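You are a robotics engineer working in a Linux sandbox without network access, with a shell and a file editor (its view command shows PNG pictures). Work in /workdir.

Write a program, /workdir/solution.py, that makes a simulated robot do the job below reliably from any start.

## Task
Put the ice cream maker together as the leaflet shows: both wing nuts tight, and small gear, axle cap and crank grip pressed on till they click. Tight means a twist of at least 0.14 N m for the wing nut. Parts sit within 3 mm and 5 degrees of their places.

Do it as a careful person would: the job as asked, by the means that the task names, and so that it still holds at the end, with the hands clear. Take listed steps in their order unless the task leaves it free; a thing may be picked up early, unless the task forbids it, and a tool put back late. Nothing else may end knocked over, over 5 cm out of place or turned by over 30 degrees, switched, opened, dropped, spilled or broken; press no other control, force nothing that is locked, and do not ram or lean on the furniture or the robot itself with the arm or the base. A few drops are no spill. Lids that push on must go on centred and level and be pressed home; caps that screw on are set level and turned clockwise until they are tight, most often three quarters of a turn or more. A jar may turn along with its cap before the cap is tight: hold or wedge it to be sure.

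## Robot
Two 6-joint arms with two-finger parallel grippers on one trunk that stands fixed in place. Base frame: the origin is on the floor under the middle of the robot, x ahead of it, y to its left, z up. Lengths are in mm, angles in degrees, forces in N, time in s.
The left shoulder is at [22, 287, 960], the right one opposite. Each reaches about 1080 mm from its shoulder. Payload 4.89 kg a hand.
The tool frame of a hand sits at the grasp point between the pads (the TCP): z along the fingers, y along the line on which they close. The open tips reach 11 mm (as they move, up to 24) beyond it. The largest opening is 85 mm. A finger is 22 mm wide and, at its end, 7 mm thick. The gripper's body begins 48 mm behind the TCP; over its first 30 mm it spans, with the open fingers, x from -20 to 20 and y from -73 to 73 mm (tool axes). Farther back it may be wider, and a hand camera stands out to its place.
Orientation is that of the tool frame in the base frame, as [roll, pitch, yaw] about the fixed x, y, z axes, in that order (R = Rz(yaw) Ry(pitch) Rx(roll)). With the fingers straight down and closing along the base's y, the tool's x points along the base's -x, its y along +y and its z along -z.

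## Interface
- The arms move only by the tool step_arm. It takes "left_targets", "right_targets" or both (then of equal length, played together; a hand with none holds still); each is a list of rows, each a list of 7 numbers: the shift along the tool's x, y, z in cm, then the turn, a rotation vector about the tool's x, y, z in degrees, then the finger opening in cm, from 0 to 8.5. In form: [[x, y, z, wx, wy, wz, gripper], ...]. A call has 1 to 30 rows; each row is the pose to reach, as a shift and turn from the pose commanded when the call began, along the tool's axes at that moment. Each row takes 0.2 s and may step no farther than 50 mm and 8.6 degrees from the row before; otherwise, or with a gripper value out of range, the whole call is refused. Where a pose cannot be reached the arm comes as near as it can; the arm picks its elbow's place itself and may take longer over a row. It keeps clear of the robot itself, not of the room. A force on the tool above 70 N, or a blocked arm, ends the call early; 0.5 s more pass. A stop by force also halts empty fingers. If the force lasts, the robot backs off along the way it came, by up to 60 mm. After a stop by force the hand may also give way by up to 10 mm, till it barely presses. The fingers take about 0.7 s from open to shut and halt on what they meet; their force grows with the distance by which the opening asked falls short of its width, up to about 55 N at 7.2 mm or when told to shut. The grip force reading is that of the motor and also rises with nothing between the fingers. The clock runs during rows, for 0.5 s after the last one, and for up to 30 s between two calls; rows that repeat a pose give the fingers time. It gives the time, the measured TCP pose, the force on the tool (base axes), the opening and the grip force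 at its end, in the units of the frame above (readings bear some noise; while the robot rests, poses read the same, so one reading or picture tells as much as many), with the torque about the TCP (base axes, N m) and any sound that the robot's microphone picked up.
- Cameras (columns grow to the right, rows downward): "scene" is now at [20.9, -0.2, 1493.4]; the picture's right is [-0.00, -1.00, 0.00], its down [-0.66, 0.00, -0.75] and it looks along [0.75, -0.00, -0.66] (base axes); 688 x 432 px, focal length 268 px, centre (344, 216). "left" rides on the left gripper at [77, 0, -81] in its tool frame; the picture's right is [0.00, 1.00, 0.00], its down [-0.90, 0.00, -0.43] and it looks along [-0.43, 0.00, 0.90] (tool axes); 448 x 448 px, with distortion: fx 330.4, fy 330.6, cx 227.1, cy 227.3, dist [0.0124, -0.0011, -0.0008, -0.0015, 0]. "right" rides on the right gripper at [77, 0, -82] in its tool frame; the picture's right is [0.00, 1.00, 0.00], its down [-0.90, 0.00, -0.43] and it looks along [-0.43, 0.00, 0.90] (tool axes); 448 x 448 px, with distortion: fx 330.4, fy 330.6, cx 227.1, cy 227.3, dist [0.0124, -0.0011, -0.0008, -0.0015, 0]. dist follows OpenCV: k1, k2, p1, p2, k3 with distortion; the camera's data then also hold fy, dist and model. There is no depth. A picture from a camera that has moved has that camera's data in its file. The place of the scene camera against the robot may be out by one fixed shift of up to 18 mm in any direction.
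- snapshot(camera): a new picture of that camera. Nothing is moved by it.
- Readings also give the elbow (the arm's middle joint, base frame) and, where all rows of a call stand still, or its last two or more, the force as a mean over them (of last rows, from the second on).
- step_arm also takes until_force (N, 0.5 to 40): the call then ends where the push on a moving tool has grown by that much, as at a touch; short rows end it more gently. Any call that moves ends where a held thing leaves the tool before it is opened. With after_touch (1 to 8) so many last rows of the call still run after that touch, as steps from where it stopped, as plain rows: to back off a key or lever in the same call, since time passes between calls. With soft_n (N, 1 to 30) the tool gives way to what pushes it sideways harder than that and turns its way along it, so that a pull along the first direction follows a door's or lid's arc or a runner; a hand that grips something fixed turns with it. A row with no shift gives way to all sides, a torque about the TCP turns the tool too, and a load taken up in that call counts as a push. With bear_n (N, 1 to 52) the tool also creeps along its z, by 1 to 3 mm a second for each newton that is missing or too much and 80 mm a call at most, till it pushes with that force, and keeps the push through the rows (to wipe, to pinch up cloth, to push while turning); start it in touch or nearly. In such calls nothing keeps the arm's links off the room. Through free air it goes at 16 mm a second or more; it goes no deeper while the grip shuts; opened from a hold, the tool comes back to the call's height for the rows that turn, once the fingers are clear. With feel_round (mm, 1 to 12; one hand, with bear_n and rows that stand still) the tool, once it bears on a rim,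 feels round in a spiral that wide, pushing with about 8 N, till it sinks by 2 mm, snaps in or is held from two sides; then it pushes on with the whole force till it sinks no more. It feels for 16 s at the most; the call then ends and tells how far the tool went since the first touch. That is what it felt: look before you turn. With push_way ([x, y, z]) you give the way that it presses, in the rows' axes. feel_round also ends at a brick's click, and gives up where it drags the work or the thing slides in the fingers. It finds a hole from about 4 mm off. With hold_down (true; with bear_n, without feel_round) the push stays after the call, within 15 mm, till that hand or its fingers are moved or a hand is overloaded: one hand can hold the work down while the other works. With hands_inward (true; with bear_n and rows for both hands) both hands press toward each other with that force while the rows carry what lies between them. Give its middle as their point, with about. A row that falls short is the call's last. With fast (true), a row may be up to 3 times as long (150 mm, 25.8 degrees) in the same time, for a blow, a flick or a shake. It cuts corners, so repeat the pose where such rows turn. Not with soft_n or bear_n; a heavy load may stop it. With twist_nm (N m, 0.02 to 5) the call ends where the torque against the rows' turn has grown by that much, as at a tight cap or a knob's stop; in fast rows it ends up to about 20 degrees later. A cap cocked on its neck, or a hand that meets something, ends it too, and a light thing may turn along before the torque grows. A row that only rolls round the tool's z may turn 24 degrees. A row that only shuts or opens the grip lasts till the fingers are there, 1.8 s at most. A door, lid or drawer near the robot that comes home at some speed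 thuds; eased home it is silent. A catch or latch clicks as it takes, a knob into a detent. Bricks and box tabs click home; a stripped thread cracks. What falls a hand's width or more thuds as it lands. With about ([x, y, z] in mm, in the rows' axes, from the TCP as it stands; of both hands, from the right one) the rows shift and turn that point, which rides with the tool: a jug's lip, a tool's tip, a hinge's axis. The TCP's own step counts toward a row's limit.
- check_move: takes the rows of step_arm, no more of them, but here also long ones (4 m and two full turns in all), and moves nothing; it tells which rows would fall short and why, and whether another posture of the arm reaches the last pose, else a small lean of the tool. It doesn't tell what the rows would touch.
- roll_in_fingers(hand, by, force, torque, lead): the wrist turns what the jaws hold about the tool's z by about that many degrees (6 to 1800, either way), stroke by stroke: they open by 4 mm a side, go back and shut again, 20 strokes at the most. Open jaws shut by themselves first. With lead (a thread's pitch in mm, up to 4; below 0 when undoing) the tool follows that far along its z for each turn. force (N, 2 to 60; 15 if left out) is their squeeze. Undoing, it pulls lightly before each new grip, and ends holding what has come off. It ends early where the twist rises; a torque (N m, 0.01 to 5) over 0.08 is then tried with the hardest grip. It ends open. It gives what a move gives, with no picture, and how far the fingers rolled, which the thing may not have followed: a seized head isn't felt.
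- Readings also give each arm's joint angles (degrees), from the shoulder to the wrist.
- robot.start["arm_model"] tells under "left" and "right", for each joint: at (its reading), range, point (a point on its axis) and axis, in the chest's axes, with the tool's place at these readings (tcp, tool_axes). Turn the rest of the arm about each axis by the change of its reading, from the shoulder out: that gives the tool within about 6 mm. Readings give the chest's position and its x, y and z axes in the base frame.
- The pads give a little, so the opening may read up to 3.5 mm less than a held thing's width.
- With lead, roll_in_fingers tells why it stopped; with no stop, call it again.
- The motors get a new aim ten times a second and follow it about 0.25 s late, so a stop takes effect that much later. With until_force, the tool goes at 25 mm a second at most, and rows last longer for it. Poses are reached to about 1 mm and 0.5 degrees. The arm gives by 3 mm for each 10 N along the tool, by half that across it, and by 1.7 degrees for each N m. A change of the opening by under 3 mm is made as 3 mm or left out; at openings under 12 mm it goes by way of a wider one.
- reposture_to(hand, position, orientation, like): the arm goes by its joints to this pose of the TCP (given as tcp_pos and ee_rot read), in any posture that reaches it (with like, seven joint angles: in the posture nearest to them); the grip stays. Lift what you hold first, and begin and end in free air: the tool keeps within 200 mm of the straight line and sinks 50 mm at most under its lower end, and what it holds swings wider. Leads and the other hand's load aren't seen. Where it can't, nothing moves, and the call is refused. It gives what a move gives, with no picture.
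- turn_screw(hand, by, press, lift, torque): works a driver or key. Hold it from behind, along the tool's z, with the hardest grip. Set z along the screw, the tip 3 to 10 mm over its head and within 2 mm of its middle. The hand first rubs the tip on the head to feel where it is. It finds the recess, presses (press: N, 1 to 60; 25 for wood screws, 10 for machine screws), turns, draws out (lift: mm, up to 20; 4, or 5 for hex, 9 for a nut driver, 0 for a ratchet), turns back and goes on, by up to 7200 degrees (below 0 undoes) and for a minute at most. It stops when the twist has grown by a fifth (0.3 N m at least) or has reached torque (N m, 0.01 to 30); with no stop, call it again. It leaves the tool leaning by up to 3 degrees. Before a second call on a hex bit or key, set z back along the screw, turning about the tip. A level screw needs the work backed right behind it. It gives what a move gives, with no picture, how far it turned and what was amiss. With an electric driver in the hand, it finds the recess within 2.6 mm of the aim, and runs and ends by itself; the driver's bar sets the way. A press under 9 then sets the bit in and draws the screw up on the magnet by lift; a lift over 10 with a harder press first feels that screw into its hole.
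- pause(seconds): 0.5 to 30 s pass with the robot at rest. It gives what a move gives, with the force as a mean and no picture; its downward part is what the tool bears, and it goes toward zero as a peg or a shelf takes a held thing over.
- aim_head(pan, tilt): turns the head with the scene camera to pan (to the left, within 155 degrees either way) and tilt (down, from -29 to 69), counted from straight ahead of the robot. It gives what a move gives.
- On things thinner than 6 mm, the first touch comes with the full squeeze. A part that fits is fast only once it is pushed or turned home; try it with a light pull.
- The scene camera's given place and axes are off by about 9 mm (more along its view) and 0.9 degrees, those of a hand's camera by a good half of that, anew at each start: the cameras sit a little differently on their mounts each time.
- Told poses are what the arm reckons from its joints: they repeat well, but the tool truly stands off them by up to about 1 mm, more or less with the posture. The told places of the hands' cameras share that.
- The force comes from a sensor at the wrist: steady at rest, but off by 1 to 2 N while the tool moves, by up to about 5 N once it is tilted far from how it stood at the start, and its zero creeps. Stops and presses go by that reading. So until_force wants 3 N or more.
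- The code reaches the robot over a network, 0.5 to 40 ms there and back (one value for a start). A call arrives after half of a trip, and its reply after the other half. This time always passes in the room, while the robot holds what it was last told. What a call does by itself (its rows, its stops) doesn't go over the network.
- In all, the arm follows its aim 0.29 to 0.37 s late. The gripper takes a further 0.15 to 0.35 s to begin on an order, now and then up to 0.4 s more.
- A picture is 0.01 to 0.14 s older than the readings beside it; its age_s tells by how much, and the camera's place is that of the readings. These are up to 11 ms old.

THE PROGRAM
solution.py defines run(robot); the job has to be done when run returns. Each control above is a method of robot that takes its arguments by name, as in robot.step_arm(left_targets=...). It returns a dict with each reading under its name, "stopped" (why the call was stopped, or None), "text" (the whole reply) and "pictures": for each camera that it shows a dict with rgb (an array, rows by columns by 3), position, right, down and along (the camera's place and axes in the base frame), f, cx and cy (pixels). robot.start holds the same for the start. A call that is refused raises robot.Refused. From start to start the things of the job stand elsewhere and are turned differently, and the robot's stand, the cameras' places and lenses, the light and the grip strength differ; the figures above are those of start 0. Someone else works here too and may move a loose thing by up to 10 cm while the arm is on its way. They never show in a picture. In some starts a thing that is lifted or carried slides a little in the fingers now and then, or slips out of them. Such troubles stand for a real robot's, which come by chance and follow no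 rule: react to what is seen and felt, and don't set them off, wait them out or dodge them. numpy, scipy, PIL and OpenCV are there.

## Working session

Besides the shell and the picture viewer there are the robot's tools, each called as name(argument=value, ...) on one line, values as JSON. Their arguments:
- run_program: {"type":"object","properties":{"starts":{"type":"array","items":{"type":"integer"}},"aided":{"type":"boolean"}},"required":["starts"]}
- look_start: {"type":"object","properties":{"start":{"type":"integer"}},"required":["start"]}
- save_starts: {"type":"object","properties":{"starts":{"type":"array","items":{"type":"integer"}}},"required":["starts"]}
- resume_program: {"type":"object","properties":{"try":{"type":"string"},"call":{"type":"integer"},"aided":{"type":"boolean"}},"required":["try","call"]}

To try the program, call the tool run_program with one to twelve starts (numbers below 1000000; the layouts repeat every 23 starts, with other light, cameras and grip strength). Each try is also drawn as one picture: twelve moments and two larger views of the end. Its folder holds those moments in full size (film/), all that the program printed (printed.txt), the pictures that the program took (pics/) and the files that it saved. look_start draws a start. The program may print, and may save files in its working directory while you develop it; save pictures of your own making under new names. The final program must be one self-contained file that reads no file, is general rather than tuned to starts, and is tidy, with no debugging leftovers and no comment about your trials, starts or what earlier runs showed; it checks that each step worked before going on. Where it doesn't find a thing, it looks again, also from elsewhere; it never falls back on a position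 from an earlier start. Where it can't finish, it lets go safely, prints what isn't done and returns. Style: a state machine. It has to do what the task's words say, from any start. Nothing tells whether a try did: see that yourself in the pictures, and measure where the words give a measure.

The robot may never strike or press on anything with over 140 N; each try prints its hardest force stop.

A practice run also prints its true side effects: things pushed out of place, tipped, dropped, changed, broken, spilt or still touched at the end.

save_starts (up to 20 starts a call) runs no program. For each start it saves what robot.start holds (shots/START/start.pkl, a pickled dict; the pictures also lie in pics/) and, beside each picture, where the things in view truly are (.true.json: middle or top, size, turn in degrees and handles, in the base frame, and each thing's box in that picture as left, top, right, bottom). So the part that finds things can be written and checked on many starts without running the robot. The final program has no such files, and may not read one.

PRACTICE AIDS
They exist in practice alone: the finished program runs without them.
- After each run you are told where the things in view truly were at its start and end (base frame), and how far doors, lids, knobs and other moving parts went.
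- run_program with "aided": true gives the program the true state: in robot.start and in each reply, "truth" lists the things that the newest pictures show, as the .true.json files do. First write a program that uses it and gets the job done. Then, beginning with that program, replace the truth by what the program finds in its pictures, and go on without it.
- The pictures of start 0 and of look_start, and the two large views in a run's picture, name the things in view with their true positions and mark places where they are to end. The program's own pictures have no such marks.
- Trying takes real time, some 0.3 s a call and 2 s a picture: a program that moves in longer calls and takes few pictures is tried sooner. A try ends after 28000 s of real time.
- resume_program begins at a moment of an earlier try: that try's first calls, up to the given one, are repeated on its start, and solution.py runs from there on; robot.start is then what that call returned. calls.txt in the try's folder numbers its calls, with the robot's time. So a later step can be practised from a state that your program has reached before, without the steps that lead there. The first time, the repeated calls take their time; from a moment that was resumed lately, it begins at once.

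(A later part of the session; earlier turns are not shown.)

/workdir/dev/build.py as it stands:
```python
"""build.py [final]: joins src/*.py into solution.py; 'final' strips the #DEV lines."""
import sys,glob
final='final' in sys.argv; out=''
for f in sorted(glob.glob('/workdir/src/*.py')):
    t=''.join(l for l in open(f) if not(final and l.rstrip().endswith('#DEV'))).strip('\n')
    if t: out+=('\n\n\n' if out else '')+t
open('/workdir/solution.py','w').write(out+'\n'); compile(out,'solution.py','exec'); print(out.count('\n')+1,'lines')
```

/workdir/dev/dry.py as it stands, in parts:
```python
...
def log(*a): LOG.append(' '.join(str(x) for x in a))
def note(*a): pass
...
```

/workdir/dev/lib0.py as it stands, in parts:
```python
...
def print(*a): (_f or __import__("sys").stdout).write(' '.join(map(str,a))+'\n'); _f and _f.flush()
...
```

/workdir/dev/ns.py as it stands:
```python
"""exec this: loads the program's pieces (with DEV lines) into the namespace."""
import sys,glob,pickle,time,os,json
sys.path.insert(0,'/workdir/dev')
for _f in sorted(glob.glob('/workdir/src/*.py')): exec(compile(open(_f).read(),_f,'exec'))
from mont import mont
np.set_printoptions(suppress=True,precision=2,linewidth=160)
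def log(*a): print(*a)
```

run_program(starts=[275,249,257,100,101,102,103,105,108,110], aided=true)

```text
start 275: the program ran to its end; ended at 204 s after 99 calls; force stops 0; side effects: none; picture: runs/043_start275/film.png
truly, at the start (base frame, mm): cream can middle [870.0, 270.0, 798.0], turned -90.0 degrees; dasher middle [725.0, 270.0, 820.0], turned -90.0 degrees; can cover middle [865.0, 424.0, 770.0], turned -70.0 degrees; gear bridge middle [802.0, -219.0, 785.0], turned 54.0 degrees; flanged bush middle [760.0, 469.0, 767.0], turned -5.0 degrees; wheel spacer middle [857.0, 507.0, 763.0], turned 82.0 degrees; crank wheel middle [749.0, -51.0, 774.0], turned 2.0 degrees; wing nut middle [699.0, 411.0, 766.0], turned 86.0 degrees; wing nut middle [621.0, 337.0, 756.0], turned -73.0 degrees; small gear middle [744.0, -190.0, 764.0], turned -89.0 degrees; axle cap middle [668.0, -158.0, 767.0], turned -157.0 degrees; crank grip middle [731.0, 26.0, 770.0], turned -158.0 degrees; ice cream maker tub middle [840.0, 100.0, 824.0], turned -90.0 degrees; ice cream maker work board middle [790.0, 100.0, 774.0], turned -90.0 degrees
truly, at the end (base frame, mm): cream can middle [840.0, 100.0, 810.0], turned -19.0 degrees; dasher middle [725.0, 270.0, 820.0], turned -90.0 degrees; can cover middle [865.0, 424.0, 770.0], turned -70.0 degrees; gear bridge middle [802.0, -219.0, 785.0], turned 54.0 degrees; flanged bush middle [760.0, 469.0, 767.0], turned -5.0 degrees; crank wheel middle [749.0, -51.0, 774.0], turned 2.0 degrees; wing nut middle [699.0, 409.0, 766.0], turned 86.0 degrees; wing nut middle [621.0, 337.0, 756.0], turned -73.0 degrees; small gear middle [744.0, -190.0, 764.0], turned -89.0 degrees; axle cap middle [668.0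, -158.0, 767.0], turned -157.0 degrees; crank grip middle [733.0, 21.0, 770.0], turned -80.0 degrees
truly, parts that move: salad spinner crank turns from 0 (shut) to 360 (open) degrees: 0 at the start, 0 to 0 on the way, 0 at the end
Setback (cream can): test drop
Setback (cream can): test drop
The ice cream maker is put together.

start 249: the program ran to its end; ended at 215 s after 101 calls; force stops 0; side effects: none; picture: runs/043_start249/film.png
truly, at the start (base frame, mm): cream can middle [841.0, 171.0, 798.0], turned 7.0 degrees; dasher middle [725.0, 170.0, 820.0], turned -90.0 degrees; can cover middle [794.0, 397.0, 770.0], turned 106.0 degrees; gear bridge middle [867.0, -203.0, 786.0], turned -110.0 degrees; flanged bush middle [873.0, 274.0, 767.0], turned 81.0 degrees; wheel spacer middle [713.0, 395.0, 763.0], turned -3.0 degrees; crank wheel middle [682.0, -222.0, 774.0], turned -40.0 degrees; wing nut middle [688.0, 303.0, 766.0], turned -8.0 degrees; wing nut middle [658.0, 399.0, 766.0], turned -132.0 degrees; small gear middle [812.0, -346.0, 764.0], turned -169.0 degrees; axle cap middle [668.0, -317.0, 767.0], turned -145.0 degrees; crank grip middle [726.0, -110.0, 770.0], turned -90.0 degrees; ice cream maker work board middle [790.0, 0.0, 774.0], turned -90.0 degrees; ice cream maker tub middle [840.0, 0.0, 824.0], turned -90.0 degrees
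truly, at the end (base frame, mm): cream can middle [840.0, 0.0, 810.0], turned 63.0 degrees; dasher middle [725.0, 170.0, 820.0], turned -90.0 degrees; can cover middle [794.0, 397.0, 770.0], turned 106.0 degrees; gear bridge middle [867.0, -203.0, 786.0], turned -110.0 degrees; flanged bush middle [873.0, 274.0, 767.0], turned 81.0 degrees; wheel spacer middle [713.0, 395.0, 763.0], turned -3.0 degrees; crank wheel middle [682.0, -222.0, 774.0], turned -40.0 degrees; wing nut middle [690.0, 303.0, 766.0], turned -8.0 degrees; wing nut middle [660.0, 400.0, 766.0], turned -132.0 degrees; small gear middle [812.0, -346.0, 764.0], turned -169.0 degrees; axle cap middle [668.0, -317.0, 767.0], turned -145.0 degrees; crank grip middle [731.0, -110.0, 770.0], turned -12.0 degrees
truly, parts that move: salad spinner crank turns from 0 (shut) to 360 (open) degrees: 0 at the start, 0 to 0 on the way, 0 at the end; kitchen scale tare button slides from 0 (shut) to 2 (open) mm: -0 at the start, -0 to -0 on the way, -0 at the end
Setback (cream can): test drop
Setback (cream can): test drop
The ice cream maker is put together.

start 257: the program ran to its end; ended at 216 s after 104 calls; force stops 0; side effects: none; picture: runs/043_start257/film.png
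truly, at the start (base frame, mm): cream can middle [837.0, 172.0, 798.0], turned 26.0 degrees; dasher middle [725.0, 170.0, 820.0], turned -90.0 degrees; can cover middle [870.0, 290.0, 770.0], turned -90.0 degrees; gear bridge middle [861.0, -230.0, 786.0], turned -90.0 degrees; flanged bush middle [791.0, 411.0, 767.0], turned 78.0 degrees; wheel spacer middle [882.0, 378.0, 763.0], turned 116.0 degrees; crank wheel middle [715.0, -180.0, 774.0], turned -90.0 degrees; wing nut middle [728.0, 88.0, 766.0], turned -145.0 degrees; wing nut middle [644.0, 173.0, 768.0], turned -49.0 degrees; small gear middle [833.0, -382.0, 764.0], turned -162.0 degrees; axle cap middle [680.0, -285.0, 767.0], turned -90.0 degrees; crank grip middle [700.0, -330.0, 770.0], turned 176.0 degrees; ice cream maker work board middle [790.0, 0.0, 774.0], turned -90.0 degrees; ice cream maker tub middle [840.0, 0.0, 824.0], turned -90.0 degrees
truly, at the end (base frame, mm): cream can middle [840.0, 0.0, 810.0], turned 56.0 degrees; dasher middle [725.0, 170.0, 820.0], turned -90.0 degrees; can cover middle [870.0, 290.0, 770.0], turned -90.0 degrees; gear bridge middle [861.0, -230.0, 786.0], turned -90.0 degrees; flanged bush middle [791.0, 411.0, 767.0], turned 78.0 degrees; wheel spacer middle [882.0, 378.0, 763.0], turned 116.0 degrees; crank wheel middle [715.0, -180.0, 774.0], turned -90.0 degrees; wing nut middle [730.0, 89.0, 766.0], turned -145.0 degrees; wing nut middle [644.0, 173.0, 768.0], turned -49.0 degrees; small gear middle [833.0, -382.0, 764.0], turned -162.0 degrees; axle cap middle [680.0, -285.0, 767.0], turned -90.0 degrees; crank grip middle [700.0, -325.0, 770.0], turned 98.0 degrees
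Setback (cream can): test drop
Setback (cream can): test drop
The ice cream maker is put together.

start 100: the program ran to its end; ended at 217 s after 98 calls; force stops 0; side effects: none; picture: runs/043_start100/film.png
truly, at the start (base frame, mm): cream can middle [964.0, 231.0, 798.0], turned 69.0 degrees; dasher middle [775.0, 220.0, 820.0], turned -90.0 degrees; can cover middle [827.0, 474.0, 769.0], turned 179.0 degrees; gear bridge middle [952.0, -245.0, 781.0], turned -163.0 degrees; flanged bush middle [887.0, 338.0, 767.0], turned -13.0 degrees; wheel spacer middle [931.0, 379.0, 763.0], turned 44.0 degrees; crank wheel middle [738.0, -1.0, 774.0], turned 121.0 degrees; wing nut middle [826.0, 205.0, 766.0], turned -111.0 degrees; wing nut middle [681.0, 418.0, 758.0], turned -80.0 degrees; small gear middle [887.0, -332.0, 764.0], turned 109.0 degrees; axle cap middle [714.0, -216.0, 767.0], turned -14.0 degrees; crank grip middle [771.0, -268.0, 770.0], turned -46.0 degrees
truly, at the end (base frame, mm): cream can middle [891.0, 50.0, 810.0], turned 87.0 degrees; dasher middle [775.0, 220.0, 820.0], turned -90.0 degrees; can cover middle [827.0, 474.0, 769.0], turned 179.0 degrees; gear bridge middle [952.0, -245.0, 781.0], turned -163.0 degrees; flanged bush middle [887.0, 338.0, 767.0], turned -13.0 degrees; wheel spacer middle [931.0, 379.0, 763.0], turned 44.0 degrees; crank wheel middle [738.0, -1.0, 774.0], turned 121.0 degrees; wing nut middle [827.0, 207.0, 766.0], turned -111.0 degrees; wing nut middle [681.0, 418.0, 758.0], turned -80.0 degrees; small gear middle [887.0, -332.0, 764.0], turned 109.0 degrees; axle cap middle [714.0, -216.0, 767.0], turned -14.0 degrees; crank grip middle [775.0, -265.0, 770.0], turned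 32.0 degrees
truly, parts that move: salad spinner crank turns from 0 (shut) to 360 (open) degrees: 0 at the start, 0 to 0 on the way, 0 at the end
Setback (cream can): test drop
Setback (cream can): test drop
The ice cream maker is put together.

start 101: the program ran to its end; ended at 175 s after 79 calls; force stops 0; side effects: none; picture: runs/043_start101/film.png
truly, at the start (base frame, mm): cream can middle [812.0, 108.0, 798.0], turned -102.0 degrees; dasher middle [725.0, 120.0, 820.0], turned -90.0 degrees; can cover middle [891.0, 293.0, 770.0], turned 45.0 degrees; gear bridge middle [880.0, -255.0, 787.0], turned -145.0 degrees; flanged bush middle [770.0, 268.0, 767.0], turned 149.0 degrees; wheel spacer middle [721.0, 397.0, 754.0], turned 13.0 degrees; crank wheel middle [686.0, -204.0, 774.0], turned -99.0 degrees; wing nut middle [920.0, 158.0, 766.0], turned -173.0 degrees; wing nut middle [673.0, 335.0, 766.0], turned -63.0 degrees; small gear middle [777.0, -402.0, 764.0], turned 116.0 degrees; axle cap middle [680.0, -335.0, 767.0], turned -90.0 degrees; crank grip middle [728.0, -324.0, 770.0], turned 30.0 degrees; ice cream maker work board middle [790.0, -50.0, 774.0], turned -90.0 degrees; ice cream maker tub middle [840.0, -50.0, 824.0], turned -90.0 degrees
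truly, at the end (base frame, mm): cream can middle [839.0, -50.0, 810.0], turned -152.0 degrees; dasher middle [725.0, 120.0, 820.0], turned -90.0 degrees; can cover middle [891.0, 293.0, 770.0], turned 46.0 degrees; gear bridge middle [880.0, -255.0, 787.0], turned -145.0 degrees; flanged bush middle [770.0, 268.0, 767.0], turned 150.0 degrees; wheel spacer middle [721.0, 397.0, 754.0], turned 13.0 degrees; crank wheel middle [686.0, -204.0, 774.0], turned -99.0 degrees; wing nut middle [674.0, 333.0, 766.0], turned -63.0 degrees; small gear middle [777.0, -402.0, 764.0], turned 116.0 degrees; axle cap middle [680.0, -335.0, 767.0], turned -90.0 degrees; crank grip middle [731.0, -328.0, 770.0], turned -47.0 degrees
Setback (cream can): test drop
The ice cream maker is put together.

start 102: the program ran to its end; ended at 375 s after 178 calls; force stops 0; side effects: none; picture: runs/043_start102/film.png
truly, at the start (base frame, mm): cream can middle [932.0, 305.0, 798.0], turned -83.0 degrees; dasher middle [725.0, 270.0, 820.0], turned -90.0 degrees; can cover middle [852.0, 484.0, 770.0], turned -10.0 degrees; gear bridge middle [887.0, -142.0, 786.0], turned -25.0 degrees; flanged bush middle [867.0, 394.0, 767.0], turned -61.0 degrees; wheel spacer middle [756.0, 476.0, 763.0], turned -176.0 degrees; crank wheel middle [694.0, -38.0, 774.0], turned -105.0 degrees; wing nut middle [950.0, 393.0, 757.0], turned -17.0 degrees; wing nut middle [651.0, 443.0, 766.0], turned 83.0 degrees; small gear middle [840.0, -271.0, 764.0], turned -18.0 degrees; axle cap middle [666.0, -124.0, 767.0], turned -35.0 degrees; crank grip middle [709.0, -221.0, 770.0], turned -94.0 degrees; ice cream maker tub middle [840.0, 100.0, 824.0], turned -90.0 degrees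; ice cream maker work board middle [790.0, 100.0, 774.0], turned -90.0 degrees
truly, at the end (base frame, mm): cream can middle [987.0, 251.0, 789.0], turned -53.0 degrees; dasher middle [725.0, 270.0, 820.0], turned -90.0 degrees; can cover middle [852.0, 484.0, 770.0], turned -10.0 degrees; gear bridge middle [887.0, -142.0, 786.0], turned -25.0 degrees; flanged bush middle [867.0, 394.0, 767.0], turned -61.0 degrees; wheel spacer middle [756.0, 476.0, 763.0], turned -176.0 degrees; crank wheel middle [694.0, -38.0, 774.0], turned -105.0 degrees; wing nut middle [651.0, 445.0, 766.0], turned 84.0 degrees; small gear middle [840.0, -271.0, 764.0], turned -18.0 degrees; axle cap middle [666.0, -124.0, 767.0], turned -35.0 degrees; crank grip middle [714.0, -222.0, 770.0], turned -16.0 degrees
truly, parts that move: kitchen scale tare button slides from 0 (shut) to 2 (open) mm: -0 at the start, -0 to -0 on the way, -0 at the end
Setback (cream can): test drop
Setback (cream can): test drop
Setback (cream can): the fingers met something
Setback (cream can): the fingers met something
Setback (cream can): the fingers met something
Setback (cream can): the fingers met something
Setback (cream can): the fingers met something
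Setback (cream can): the fingers met something
Not done: cream can.

start 103: the program ran to its end; ended at 364 s after 148 calls; force stops 0; side effects: none; picture: runs/043_start103/film.png
truly, at the start (base frame, mm): cream can middle [920.0, 220.0, 798.0], turned -90.0 degrees; dasher middle [775.0, 220.0, 820.0], turned -90.0 degrees; can cover middle [912.0, 444.0, 770.0], turned -161.0 degrees; gear bridge middle [911.0, -180.0, 786.0], turned -90.0 degrees; flanged bush middle [924.0, 335.0, 767.0], turned -174.0 degrees; wheel spacer middle [819.0, 374.0, 763.0], turned -173.0 degrees; crank wheel middle [785.0, -120.0, 774.0], turned 78.0 degrees; wing nut middle [809.0, 235.0, 766.0], turned 36.0 degrees; wing nut middle [745.0, 450.0, 766.0], turned -4.0 degrees; small gear middle [821.0, -265.0, 764.0], turned -123.0 degrees; axle cap middle [721.0, -272.0, 767.0], turned -90.0 degrees; crank grip middle [768.0, -293.0, 770.0], turned 148.0 degrees; ice cream maker work board middle [840.0, 50.0, 774.0], turned -90.0 degrees; ice cream maker tub middle [890.0, 50.0, 824.0], turned -90.0 degrees
truly, at the end (base frame, mm): cream can middle [1045.0, 118.0, 793.0], turned 148.0 degrees; dasher middle [775.0, 220.0, 820.0], turned -90.0 degrees; can cover middle [912.0, 444.0, 770.0], turned -161.0 degrees; gear bridge middle [912.0, -180.0, 786.0], turned -90.0 degrees; flanged bush middle [924.0, 335.0, 767.0], turned -174.0 degrees; wheel spacer middle [819.0, 374.0, 763.0], turned -173.0 degrees; crank wheel middle [785.0, -120.0, 774.0], turned 78.0 degrees; wing nut middle [747.0, 450.0, 766.0], turned -3.0 degrees; small gear middle [821.0, -265.0, 764.0], turned -123.0 degrees; axle cap middle [721.0, -272.0, 767.0], turned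 -90.0 degrees; crank grip middle [771.0, -289.0, 770.0], turned 70.0 degrees
Setback (cream can): test drop
Setback (cream can): test drop
Setback (cream can): no grasp suits the part
Setback (cream can): no grasp suits the part
Setback (cream can): no grasp suits the part
Setback (cream can): no grasp suits the part
Setback (cream can): no grasp suits the part
Setback (cream can): no grasp suits the part
Not done: cream can.

start 105: the program ran to its end; ended at 173 s after 81 calls; force stops 0; side effects: none; picture: runs/043_start105/film.png
truly, at the start (base frame, mm): cream can middle [938.0, 321.0, 798.0], turned 114.0 degrees; dasher middle [725.0, 270.0, 820.0], turned -90.0 degrees; can cover middle [865.0, 501.0, 770.0], turned 92.0 degrees; gear bridge middle [824.0, -231.0, 783.0], turned 88.0 degrees; flanged bush middle [739.0, 403.0, 767.0], turned -73.0 degrees; wheel spacer middle [788.0, 532.0, 754.0], turned 66.0 degrees; crank wheel middle [691.0, -83.0, 774.0], turned 141.0 degrees; wing nut middle [688.0, 308.0, 766.0], turned -164.0 degrees; wing nut middle [655.0, 424.0, 766.0], turned 140.0 degrees; small gear middle [944.0, -167.0, 763.0], turned -5.0 degrees; axle cap middle [680.0, -185.0, 767.0], turned -90.0 degrees; crank grip middle [689.0, 23.0, 770.0], turned 35.0 degrees; ice cream maker tub middle [840.0, 100.0, 824.0], turned -90.0 degrees; ice cream maker work board middle [790.0, 100.0, 774.0], turned -90.0 degrees
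truly, at the end (base frame, mm): cream can middle [839.0, 100.0, 810.0], turned 102.0 degrees; dasher middle [725.0, 270.0, 820.0], turned -90.0 degrees; can cover middle [865.0, 501.0, 770.0], turned 92.0 degrees; gear bridge middle [824.0, -231.0, 783.0], turned 88.0 degrees; flanged bush middle [739.0, 403.0, 767.0], turned -73.0 degrees; crank wheel middle [691.0, -83.0, 774.0], turned 141.0 degrees; wing nut middle [653.0, 425.0, 766.0], turned 140.0 degrees; small gear middle [944.0, -167.0, 763.0], turned -5.0 degrees; axle cap middle [680.0, -185.0, 767.0], turned -90.0 degrees; crank grip middle [692.0, 20.0, 770.0], turned -43.0 degrees
truly, parts that move: kitchen scale tare button slides from 0 (shut) to 2 (open) mm: -0 at the start, -0 to -0 on the way, -0 at the end
Setback (cream can): test drop
Setback (cream can): test drop
The ice cream maker is put together.

start 108: the program ran to its end; ended at 243 s after 102 calls; force stops 0; side effects: none; picture: runs/043_start108/film.png
truly, at the start (base frame, mm): cream can middle [926.0, 116.0, 798.0], turned 75.0 degrees; dasher middle [725.0, 120.0, 820.0], turned -90.0 degrees; can cover middle [898.0, 232.0, 770.0], turned 96.0 degrees; gear bridge middle [863.0, -388.0, 783.0], turned 129.0 degrees; flanged bush middle [792.0, 217.0, 767.0], turned -180.0 degrees; wheel spacer middle [878.0, 313.0, 763.0], turned 66.0 degrees; crank wheel middle [764.0, -200.0, 774.0], turned 163.0 degrees; wing nut middle [760.0, 89.0, 766.0], turned 76.0 degrees; wing nut middle [648.0, 341.0, 766.0], turned -179.0 degrees; small gear middle [784.0, -418.0, 764.0], turned -26.0 degrees; axle cap middle [680.0, -335.0, 767.0], turned -90.0 degrees; crank grip middle [727.0, -340.0, 770.0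], turned -124.0 degrees; ice cream maker work board middle [790.0, -50.0, 774.0], turned -90.0 degrees; ice cream maker tub middle [840.0, -50.0, 824.0], turned -90.0 degrees
truly, at the end (base frame, mm): cream can middle [836.0, -49.0, 810.0], turned 71.0 degrees; dasher middle [725.0, 120.0, 820.0], turned -90.0 degrees; can cover middle [898.0, 232.0, 770.0], turned 96.0 degrees; gear bridge middle [863.0, -388.0, 783.0], turned 129.0 degrees; flanged bush middle [792.0, 217.0, 767.0], turned -180.0 degrees; wheel spacer middle [878.0, 313.0, 763.0], turned 66.0 degrees; crank wheel middle [764.0, -200.0, 774.0], turned 163.0 degrees; wing nut middle [761.0, 91.0, 766.0], turned 76.0 degrees; wing nut middle [650.0, 341.0, 766.0], turned -179.0 degrees; small gear middle [784.0, -418.0, 764.0], turned -26.0 degrees; axle cap middle [680.0, -335.0, 767.0], turned -90.0 degrees; crank grip middle [731.0, -343.0, 770.0], turned -46.0 degrees
truly, parts that move: salad spinner crank turns from 0 (shut) to 360 (open) degrees: 0 at the start, 0 to 0 on the way, 0 at the end
Setback (cream can): test drop
Setback (cream can): test drop
The ice cream maker is put together.

start 110: the program ran to its end; ended at 210 s after 103 calls; force stops 0; side effects: none; picture: runs/043_start110/film.png
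truly, at the start (base frame, mm): cream can middle [854.0, 265.0, 798.0], turned 12.0 degrees; dasher middle [725.0, 270.0, 820.0], turned -90.0 degrees; can cover middle [896.0, 487.0, 770.0], turned -48.0 degrees; gear bridge middle [890.0, -191.0, 783.0], turned -35.0 degrees; flanged bush middle [737.0, 502.0, 767.0], turned -64.0 degrees; wheel spacer middle [738.0, 416.0, 763.0], turned 159.0 degrees; crank wheel middle [681.0, 14.0, 774.0], turned 147.0 degrees; wing nut middle [678.0, 242.0, 766.0], turned -59.0 degrees; wing nut middle [642.0, 285.0, 768.0], turned -180.0 degrees; small gear middle [743.0, -277.0, 764.0], turned -148.0 degrees; axle cap middle [662.0, -94.0, 767.0], turned 45.0 degrees; crank grip middle [788.0, -43.0, 770.0], turned -43.0 degrees; ice cream maker work board middle [790.0, 100.0, 774.0], turned -90.0 degrees; ice cream maker tub middle [840.0, 100.0, 824.0], turned -90.0 degrees
truly, at the end (base frame, mm): cream can middle [840.0, 100.0, 810.0], turned 26.0 degrees; dasher middle [725.0, 270.0, 820.0], turned -90.0 degrees; can cover middle [896.0, 487.0, 770.0], turned -48.0 degrees; gear bridge middle [890.0, -191.0, 783.0], turned -35.0 degrees; flanged bush middle [737.0, 502.0, 767.0], turned -64.0 degrees; wheel spacer middle [738.0, 416.0, 763.0], turned 159.0 degrees; crank wheel middle [681.0, 14.0, 774.0], turned 147.0 degrees; wing nut middle [679.0, 240.0, 766.0], turned -59.0 degrees; small gear middle [743.0, -277.0, 764.0], turned -148.0 degrees; axle cap middle [662.0, -94.0, 767.0], turned 45.0 degrees; crank grip middle [791.0, -40.0, 770.0], turned 35.0 degrees
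Setback (cream can): test drop
Setback (cream can): test drop
The ice cream maker is put together.
```

```bash
cd /workdir; for s in 275 249 257 100 101 105 108 110 102 103; do echo "== $s"; grep -n "^plan\|INJECT\|turned over\|^set down\|TROUBLE" runs/043_start$s/log.txt | cut -c1-170 | head -14; done
```

```text
== 275
43:plan [870.4 269.3 798.1] tilt 0.1 yaw -1.2 roll 0 0.6 left w 4.5 lean 15.92 to None
56:INJECT can 3 13 [ 30.57 203.5   72.72]
57:!! TROUBLE Trouble('test drop') 
80:plan [865.7 306.8 798.2] tilt 0.2 yaw -1.1 roll 0 0.59 left w 4.5 lean 15.85 to None
93:INJECT can 9 13 [ 25.99  39.72 169.18]
94:!! TROUBLE Trouble('test drop') 
115:plan [836.8 112.4 816.3] tilt 10.8 yaw -2.2 roll -3 0.7 left w 4.5 lean 6.22 to None
== 249
43:plan [841.6 171.5 797.6] tilt 0.0 yaw 0.4 roll 0 0.65 left w 4.5 lean 15.98 to None
56:INJECT can 4 13 [-13.22 186.78  96.42]
57:!! TROUBLE Trouble('test drop') 
80:plan [822.9 194.  797.6] tilt 0.0 yaw -3.2 roll 0 0.64 left w 4.5 lean 15.99 to None
93:INJECT can 2 15 [-24.04 228.13  45.04]
94:!! TROUBLE Trouble('test drop') 
117:plan [814.9 233.7 797.5] tilt 0.1 yaw -0.3 roll 0 0.64 left w 4.5 lean 15.97 to None
== 257
43:plan [836.7 171.6 798.2] tilt 0.1 yaw -6.9 roll -0 0.65 left w 4.5 lean 16.06 to None
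56:INJECT can 4 13 [-16.78 189.15  96.99]
57:!! TROUBLE Trouble('test drop') 
80:plan [818.2 194.7 798.2] tilt 0.1 yaw 1.7 roll 0 0.64 left w 4.5 lean 15.97 to None
93:INJECT can 2 16 [-28.6  230.25  45.06]
94:!! TROUBLE Trouble('test drop') 
117:plan [804.6 235.5 802.8] tilt 6.6 yaw -12.5 roll 4 0.61 left w 4.5 lean 9.73 to None
== 100
43:plan [964.7 231.3 798. ] tilt 0.0 yaw -2.6 roll 0 0.81 left w 4.5 lean 15.96 to None
56:INJECT can 3 12 [ 74.63 213.06  83.78]
57:!! TROUBLE Trouble('test drop') 
79:plan [957.4 261.8 798. ] tilt 0.3 yaw -2.7 roll -0 0.8 left w 4.5 lean 16.34 to None
92:INJECT can 7 14 [ 40.38  28.36 191.24]
93:!! TROUBLE Trouble('test drop') 
114:plan [900.   57.3 815.8] tilt 9.5 yaw 0.3 roll 8 0.77 left w 4.5 lean 9.05 to None
== 101
43:plan [812.4 107.7 798.1] tilt 0.2 yaw 2.4 roll 0 0.75 left w 4.5 lean 15.83 to None
56:INJECT can 7 17 [-15.8  111.33 183.33]
57:!! TROUBLE Trouble('test drop') 
78:turned over 0.39
80:plan [822.6 110.5 801.4] tilt 90.3 yaw 1.4 roll -4 2.88 left w 4.5 lean 66.34 to None
== 105
43:plan [937.8 320.3 797.8] tilt 0.3 yaw 7.4 roll 0 0.65 left w 4.5 lean 16.0 to None
56:INJECT can 7 12 [ 19.21  76.06 138.22]
57:!! TROUBLE Trouble('test drop') 
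65:INJECT can 7 17 [ -6.86 137.35 150.  ]
66:!! TROUBLE Trouble('test drop') 
88:plan [828.3 240.2 798.2] tilt 0.1 yaw -1.5 roll 0 0.58 left w 4.5 lean 16.0 to None
== 108
43:plan [926.  115.3 797.7] tilt 0.3 yaw -5.3 roll 0 0.87 left w 4.5 lean 15.84 to None
56:INJECT can 6 12 [ 78.09 101.51 151.85]
57:!! TROUBLE Trouble('test drop') 
78:plan [905.8  47.9 797.8] tilt 0.2 yaw -17.0 roll 0 0.86 left w 4.5 lean 15.89 to None
91:INJECT can 5 10 [ 62.7  110.04 131.04]
92:!! TROUBLE Trouble('test drop') 
114:plan [894.5  60.1 797.7] tilt 0.2 yaw 10.8 roll -0 0.85 left w 4.5 lean 15.94 to None
== 110
43:plan [854.1 264.2 797.9] tilt 0.1 yaw -3.8 roll 0 0.59 left w 4.5 lean 15.97 to None
56:INJECT can 2 13 [ 36.39 189.3   55.25]
57:!! TROUBLE Trouble('test drop') 
80:plan [874.1 293.1 797.8] tilt 0.1 yaw -1.1 roll 0 0.6 left w 4.5 lean 16.02 to None
93:INJECT can 5 13 [ 49.63 223.14 134.79]
94:!! TROUBLE Trouble('test drop') 
117:plan [884.1 328.  797.8] tilt 0.1 yaw 7.2 roll 0 0.6 left w 4.5 lean 16.03 to None
== 102
43:plan [932.7 304.5 797. ] tilt 0.2 yaw 5.5 roll 0 0.69 left w 4.5 lean 7.9 to None
57:INJECT can 2 14 [ 75.75 217.89  46.1 ]
58:!! TROUBLE Trouble('test drop') 
81:plan [912.4 318.6 797. ] tilt 0.2 yaw -2.4 roll 0 0.65 left w 4.5 lean 7.86 to None
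94:INJECT can 6 14 [ 30.4   81.14 152.39]
95:!! TROUBLE Trouble('test drop') 
138:plan [986.  252.6 788.3] tilt 0.1 yaw 5.2 roll -0 0.78 left w 4.5 lean 23.94 to None
146:!! TROUBLE Trouble('the fingers met something') 
157:plan [985.6 252.6 788.7] tilt 0.2 yaw 4.0 roll 0 0.81 left w 4.5 lean 23.84 to None
164:!! TROUBLE Trouble('the fingers met something') 
175:plan [985.8 252.7 788.6] tilt 0.3 yaw -14.9 roll 0 0.86 left w 4.5 lean 23.83 to None
182:!! TROUBLE Trouble('the fingers met something') 
193:plan [986.3 252.1 788.9] tilt 0.2 yaw 118.7 roll 0 0.91 left w 4.5 lean 24.0 to None
201:!! TROUBLE Trouble('the fingers met something') 
== 103
43:plan [920.1 220.4 798. ] tilt 0.1 yaw -2.9 roll 0 0.82 left w 4.5 lean 15.9 to None
56:INJECT can 4 13 [ 34.4  138.41 117.64]
57:!! TROUBLE Trouble('test drop') 
80:plan [918.1 188.7 798. ] tilt 0.1 yaw -3.2 roll 0 0.83 left w 4.5 lean 16.08 to None
93:INJECT can 7 11 [ 54.5  110.97 175.75]
94:!! TROUBLE Trouble('test drop') 
114:turned over 0.19
116:plan [1046.3  118.7  791.6] tilt 90.2 yaw -31.8 roll 4 inf left w 4.5 lean 90.16 to None
117:!! TROUBLE Trouble('no grasp suits the part') 
137:turned over 0.19
139:plan [1046.2  118.8  791.8] tilt 90.2 yaw -31.9 roll -0 inf left w 4.5 lean 90.13 to None
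140:!! TROUBLE Trouble('no grasp suits the part') 
160:turned over 0.19
162:plan [1046.3  118.4  791.9] tilt 90.2 yaw -31.9 roll -0 inf left w 4.5 lean 90.18 to None
```

```bash
cd /workdir && cat runs/02[789]_*/printed.txt runs/03[12678]_*/printed.txt | grep Setback | sed 's/Setback //' | sort | uniq -c | sort -k1,1nr | head -50; ls -d runs/02[789]_* runs/03[12678]_* | wc -l; python3 dev/notes.py 043_start102 $(grep "^look" runs/043_start102/log.txt | tail -1 | sed 's/.*#//')
```

```text
     17 (right wing nut): the move was cut short
     13 (gear bridge): the part is not in the hand
     12 (cream can): the part is not in the hand
     12 (wheel spacer): no grasp suits the part
     10 (can cover): the part is not in the hand
     10 (right wing nut): something is missing
      9 (right wing nut): the part is not in the hand
      8 (dasher): something is missing
      7 (left wing nut): the fingers met something
      6 (gear bridge): the part is not where it was
      6 (left wing nut): the part is not in the hand
      5 (crank wheel): the part has slipped out of the hand
      5 (left wing nut): the move was cut short
      5 (wheel spacer): the part has slipped out of the hand
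      4 (dasher): the part has slipped out of the hand
      4 (gear bridge): the fingers met something
      4 (right wing nut): the part has slipped out of the hand
      3 (can cover): the part has slipped out of the hand
      3 (cream can): the part has slipped out of the hand
      3 (dasher): no grasp suits the part
      3 (right wing nut): the part is not where it was
      2 (crank grip): the part has slipped out of the hand
      2 (dasher): the part is not where it was
      2 (flanged bush): the part is not where it was
      2 (gear bridge): something is missing
      2 (gear bridge): the part has moved
      2 (gear bridge): the part is out of place
      2 (left wing nut): the part has slipped out of the hand
      2 (right wing nut): the part has moved
      1 (axle cap): the part is not in the hand
      1 (crank grip): the fingers met something
      1 (crank grip): the part is not where it was
      1 (crank wheel): the part has moved
      1 (crank wheel): the part is caught
      1 (crank wheel): the part is not where it was
      1 (crank wheel): this grasp does not suit the machine
      1 (cream can): something is missing
      1 (cream can): the fingers met something
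      1 (cream can): the part finds no way in
      1 (cream can): the part is not where it was
      1 (dasher): the part finds no way in
      1 (dasher): the part is caught
      1 (flanged bush): the part has moved
      1 (flanged bush): the part has slipped out of the hand
      1 (flanged bush): the part is not in the hand
      1 (gear bridge): the part has slipped out of the hand
      1 (gear bridge): the part is not in the machine
      1 (left wing nut): the part has moved
      1 (left wing nut): the part is not where it was
      1 (left wing nut): the part sits badly in the hand
91
```

View /tmp/n.png

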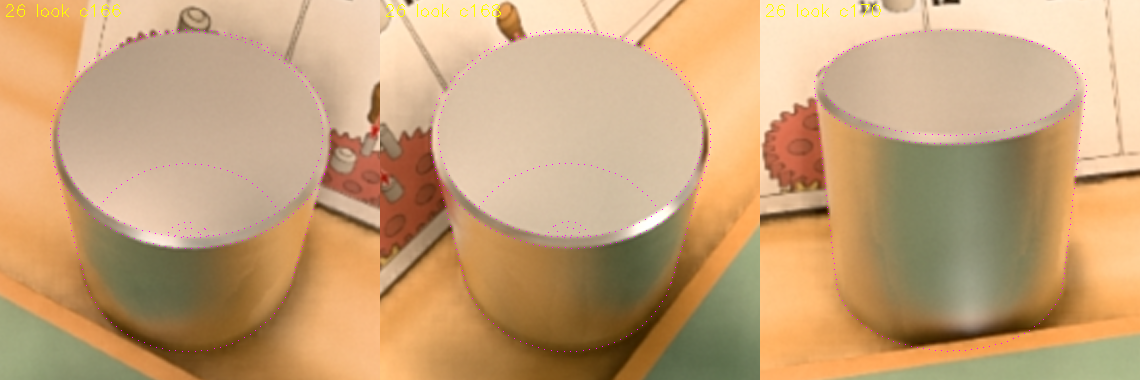

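```bash
cd /workdir && python3 dev/build.py >/dev/null && python3 dev/dry.py 3 | grep -v "^The\|^Setback" | cut -c1-200; python3 dev/build.py final && awk 'length>120' solution.py | wc -l; grep -c "DEV\|log(\|note(\|truth" solution.py; grep -n "DEV\|log(\| note(\|truth" solution.py; python3 - <<'E'
import ast,re,collections
s=open('/workdir/solution.py').read(); t=ast.parse(s)
names=collections.Counter(re.findall(r'[A-Za-z_]\w*',s))
defs=[n.name for n in ast.walk(t) if isinstance(n,(ast.FunctionDef,ast.ClassDef))]+[x.id for n in t.body if isinstance(n,ast.Assign) for tg in n.targets for x in ast.walk(tg) if isinstance(x,ast.Name)]
print('unused',[d for d in defs if names[d]<2])
E
cp solution.py dev/keep/final_044.py; rm -rf dev/keep/src_044; cp -r src dev/keep/src_044
```

```text
3 time 822.8 calls 438 cpu 36 hops 14 []
2053 lines
0
3
592:    red, green, blue = np.moveaxis(np.log(colours / (view.rgb.mean((0, 1)) + 10)), -1, 0)
601:    logs = np.log(view.smooth + 8)
763:            unevenness = np.log(view.sample(pixels).mean(axis=-1).clip(0) + 8).std()
unused []
```

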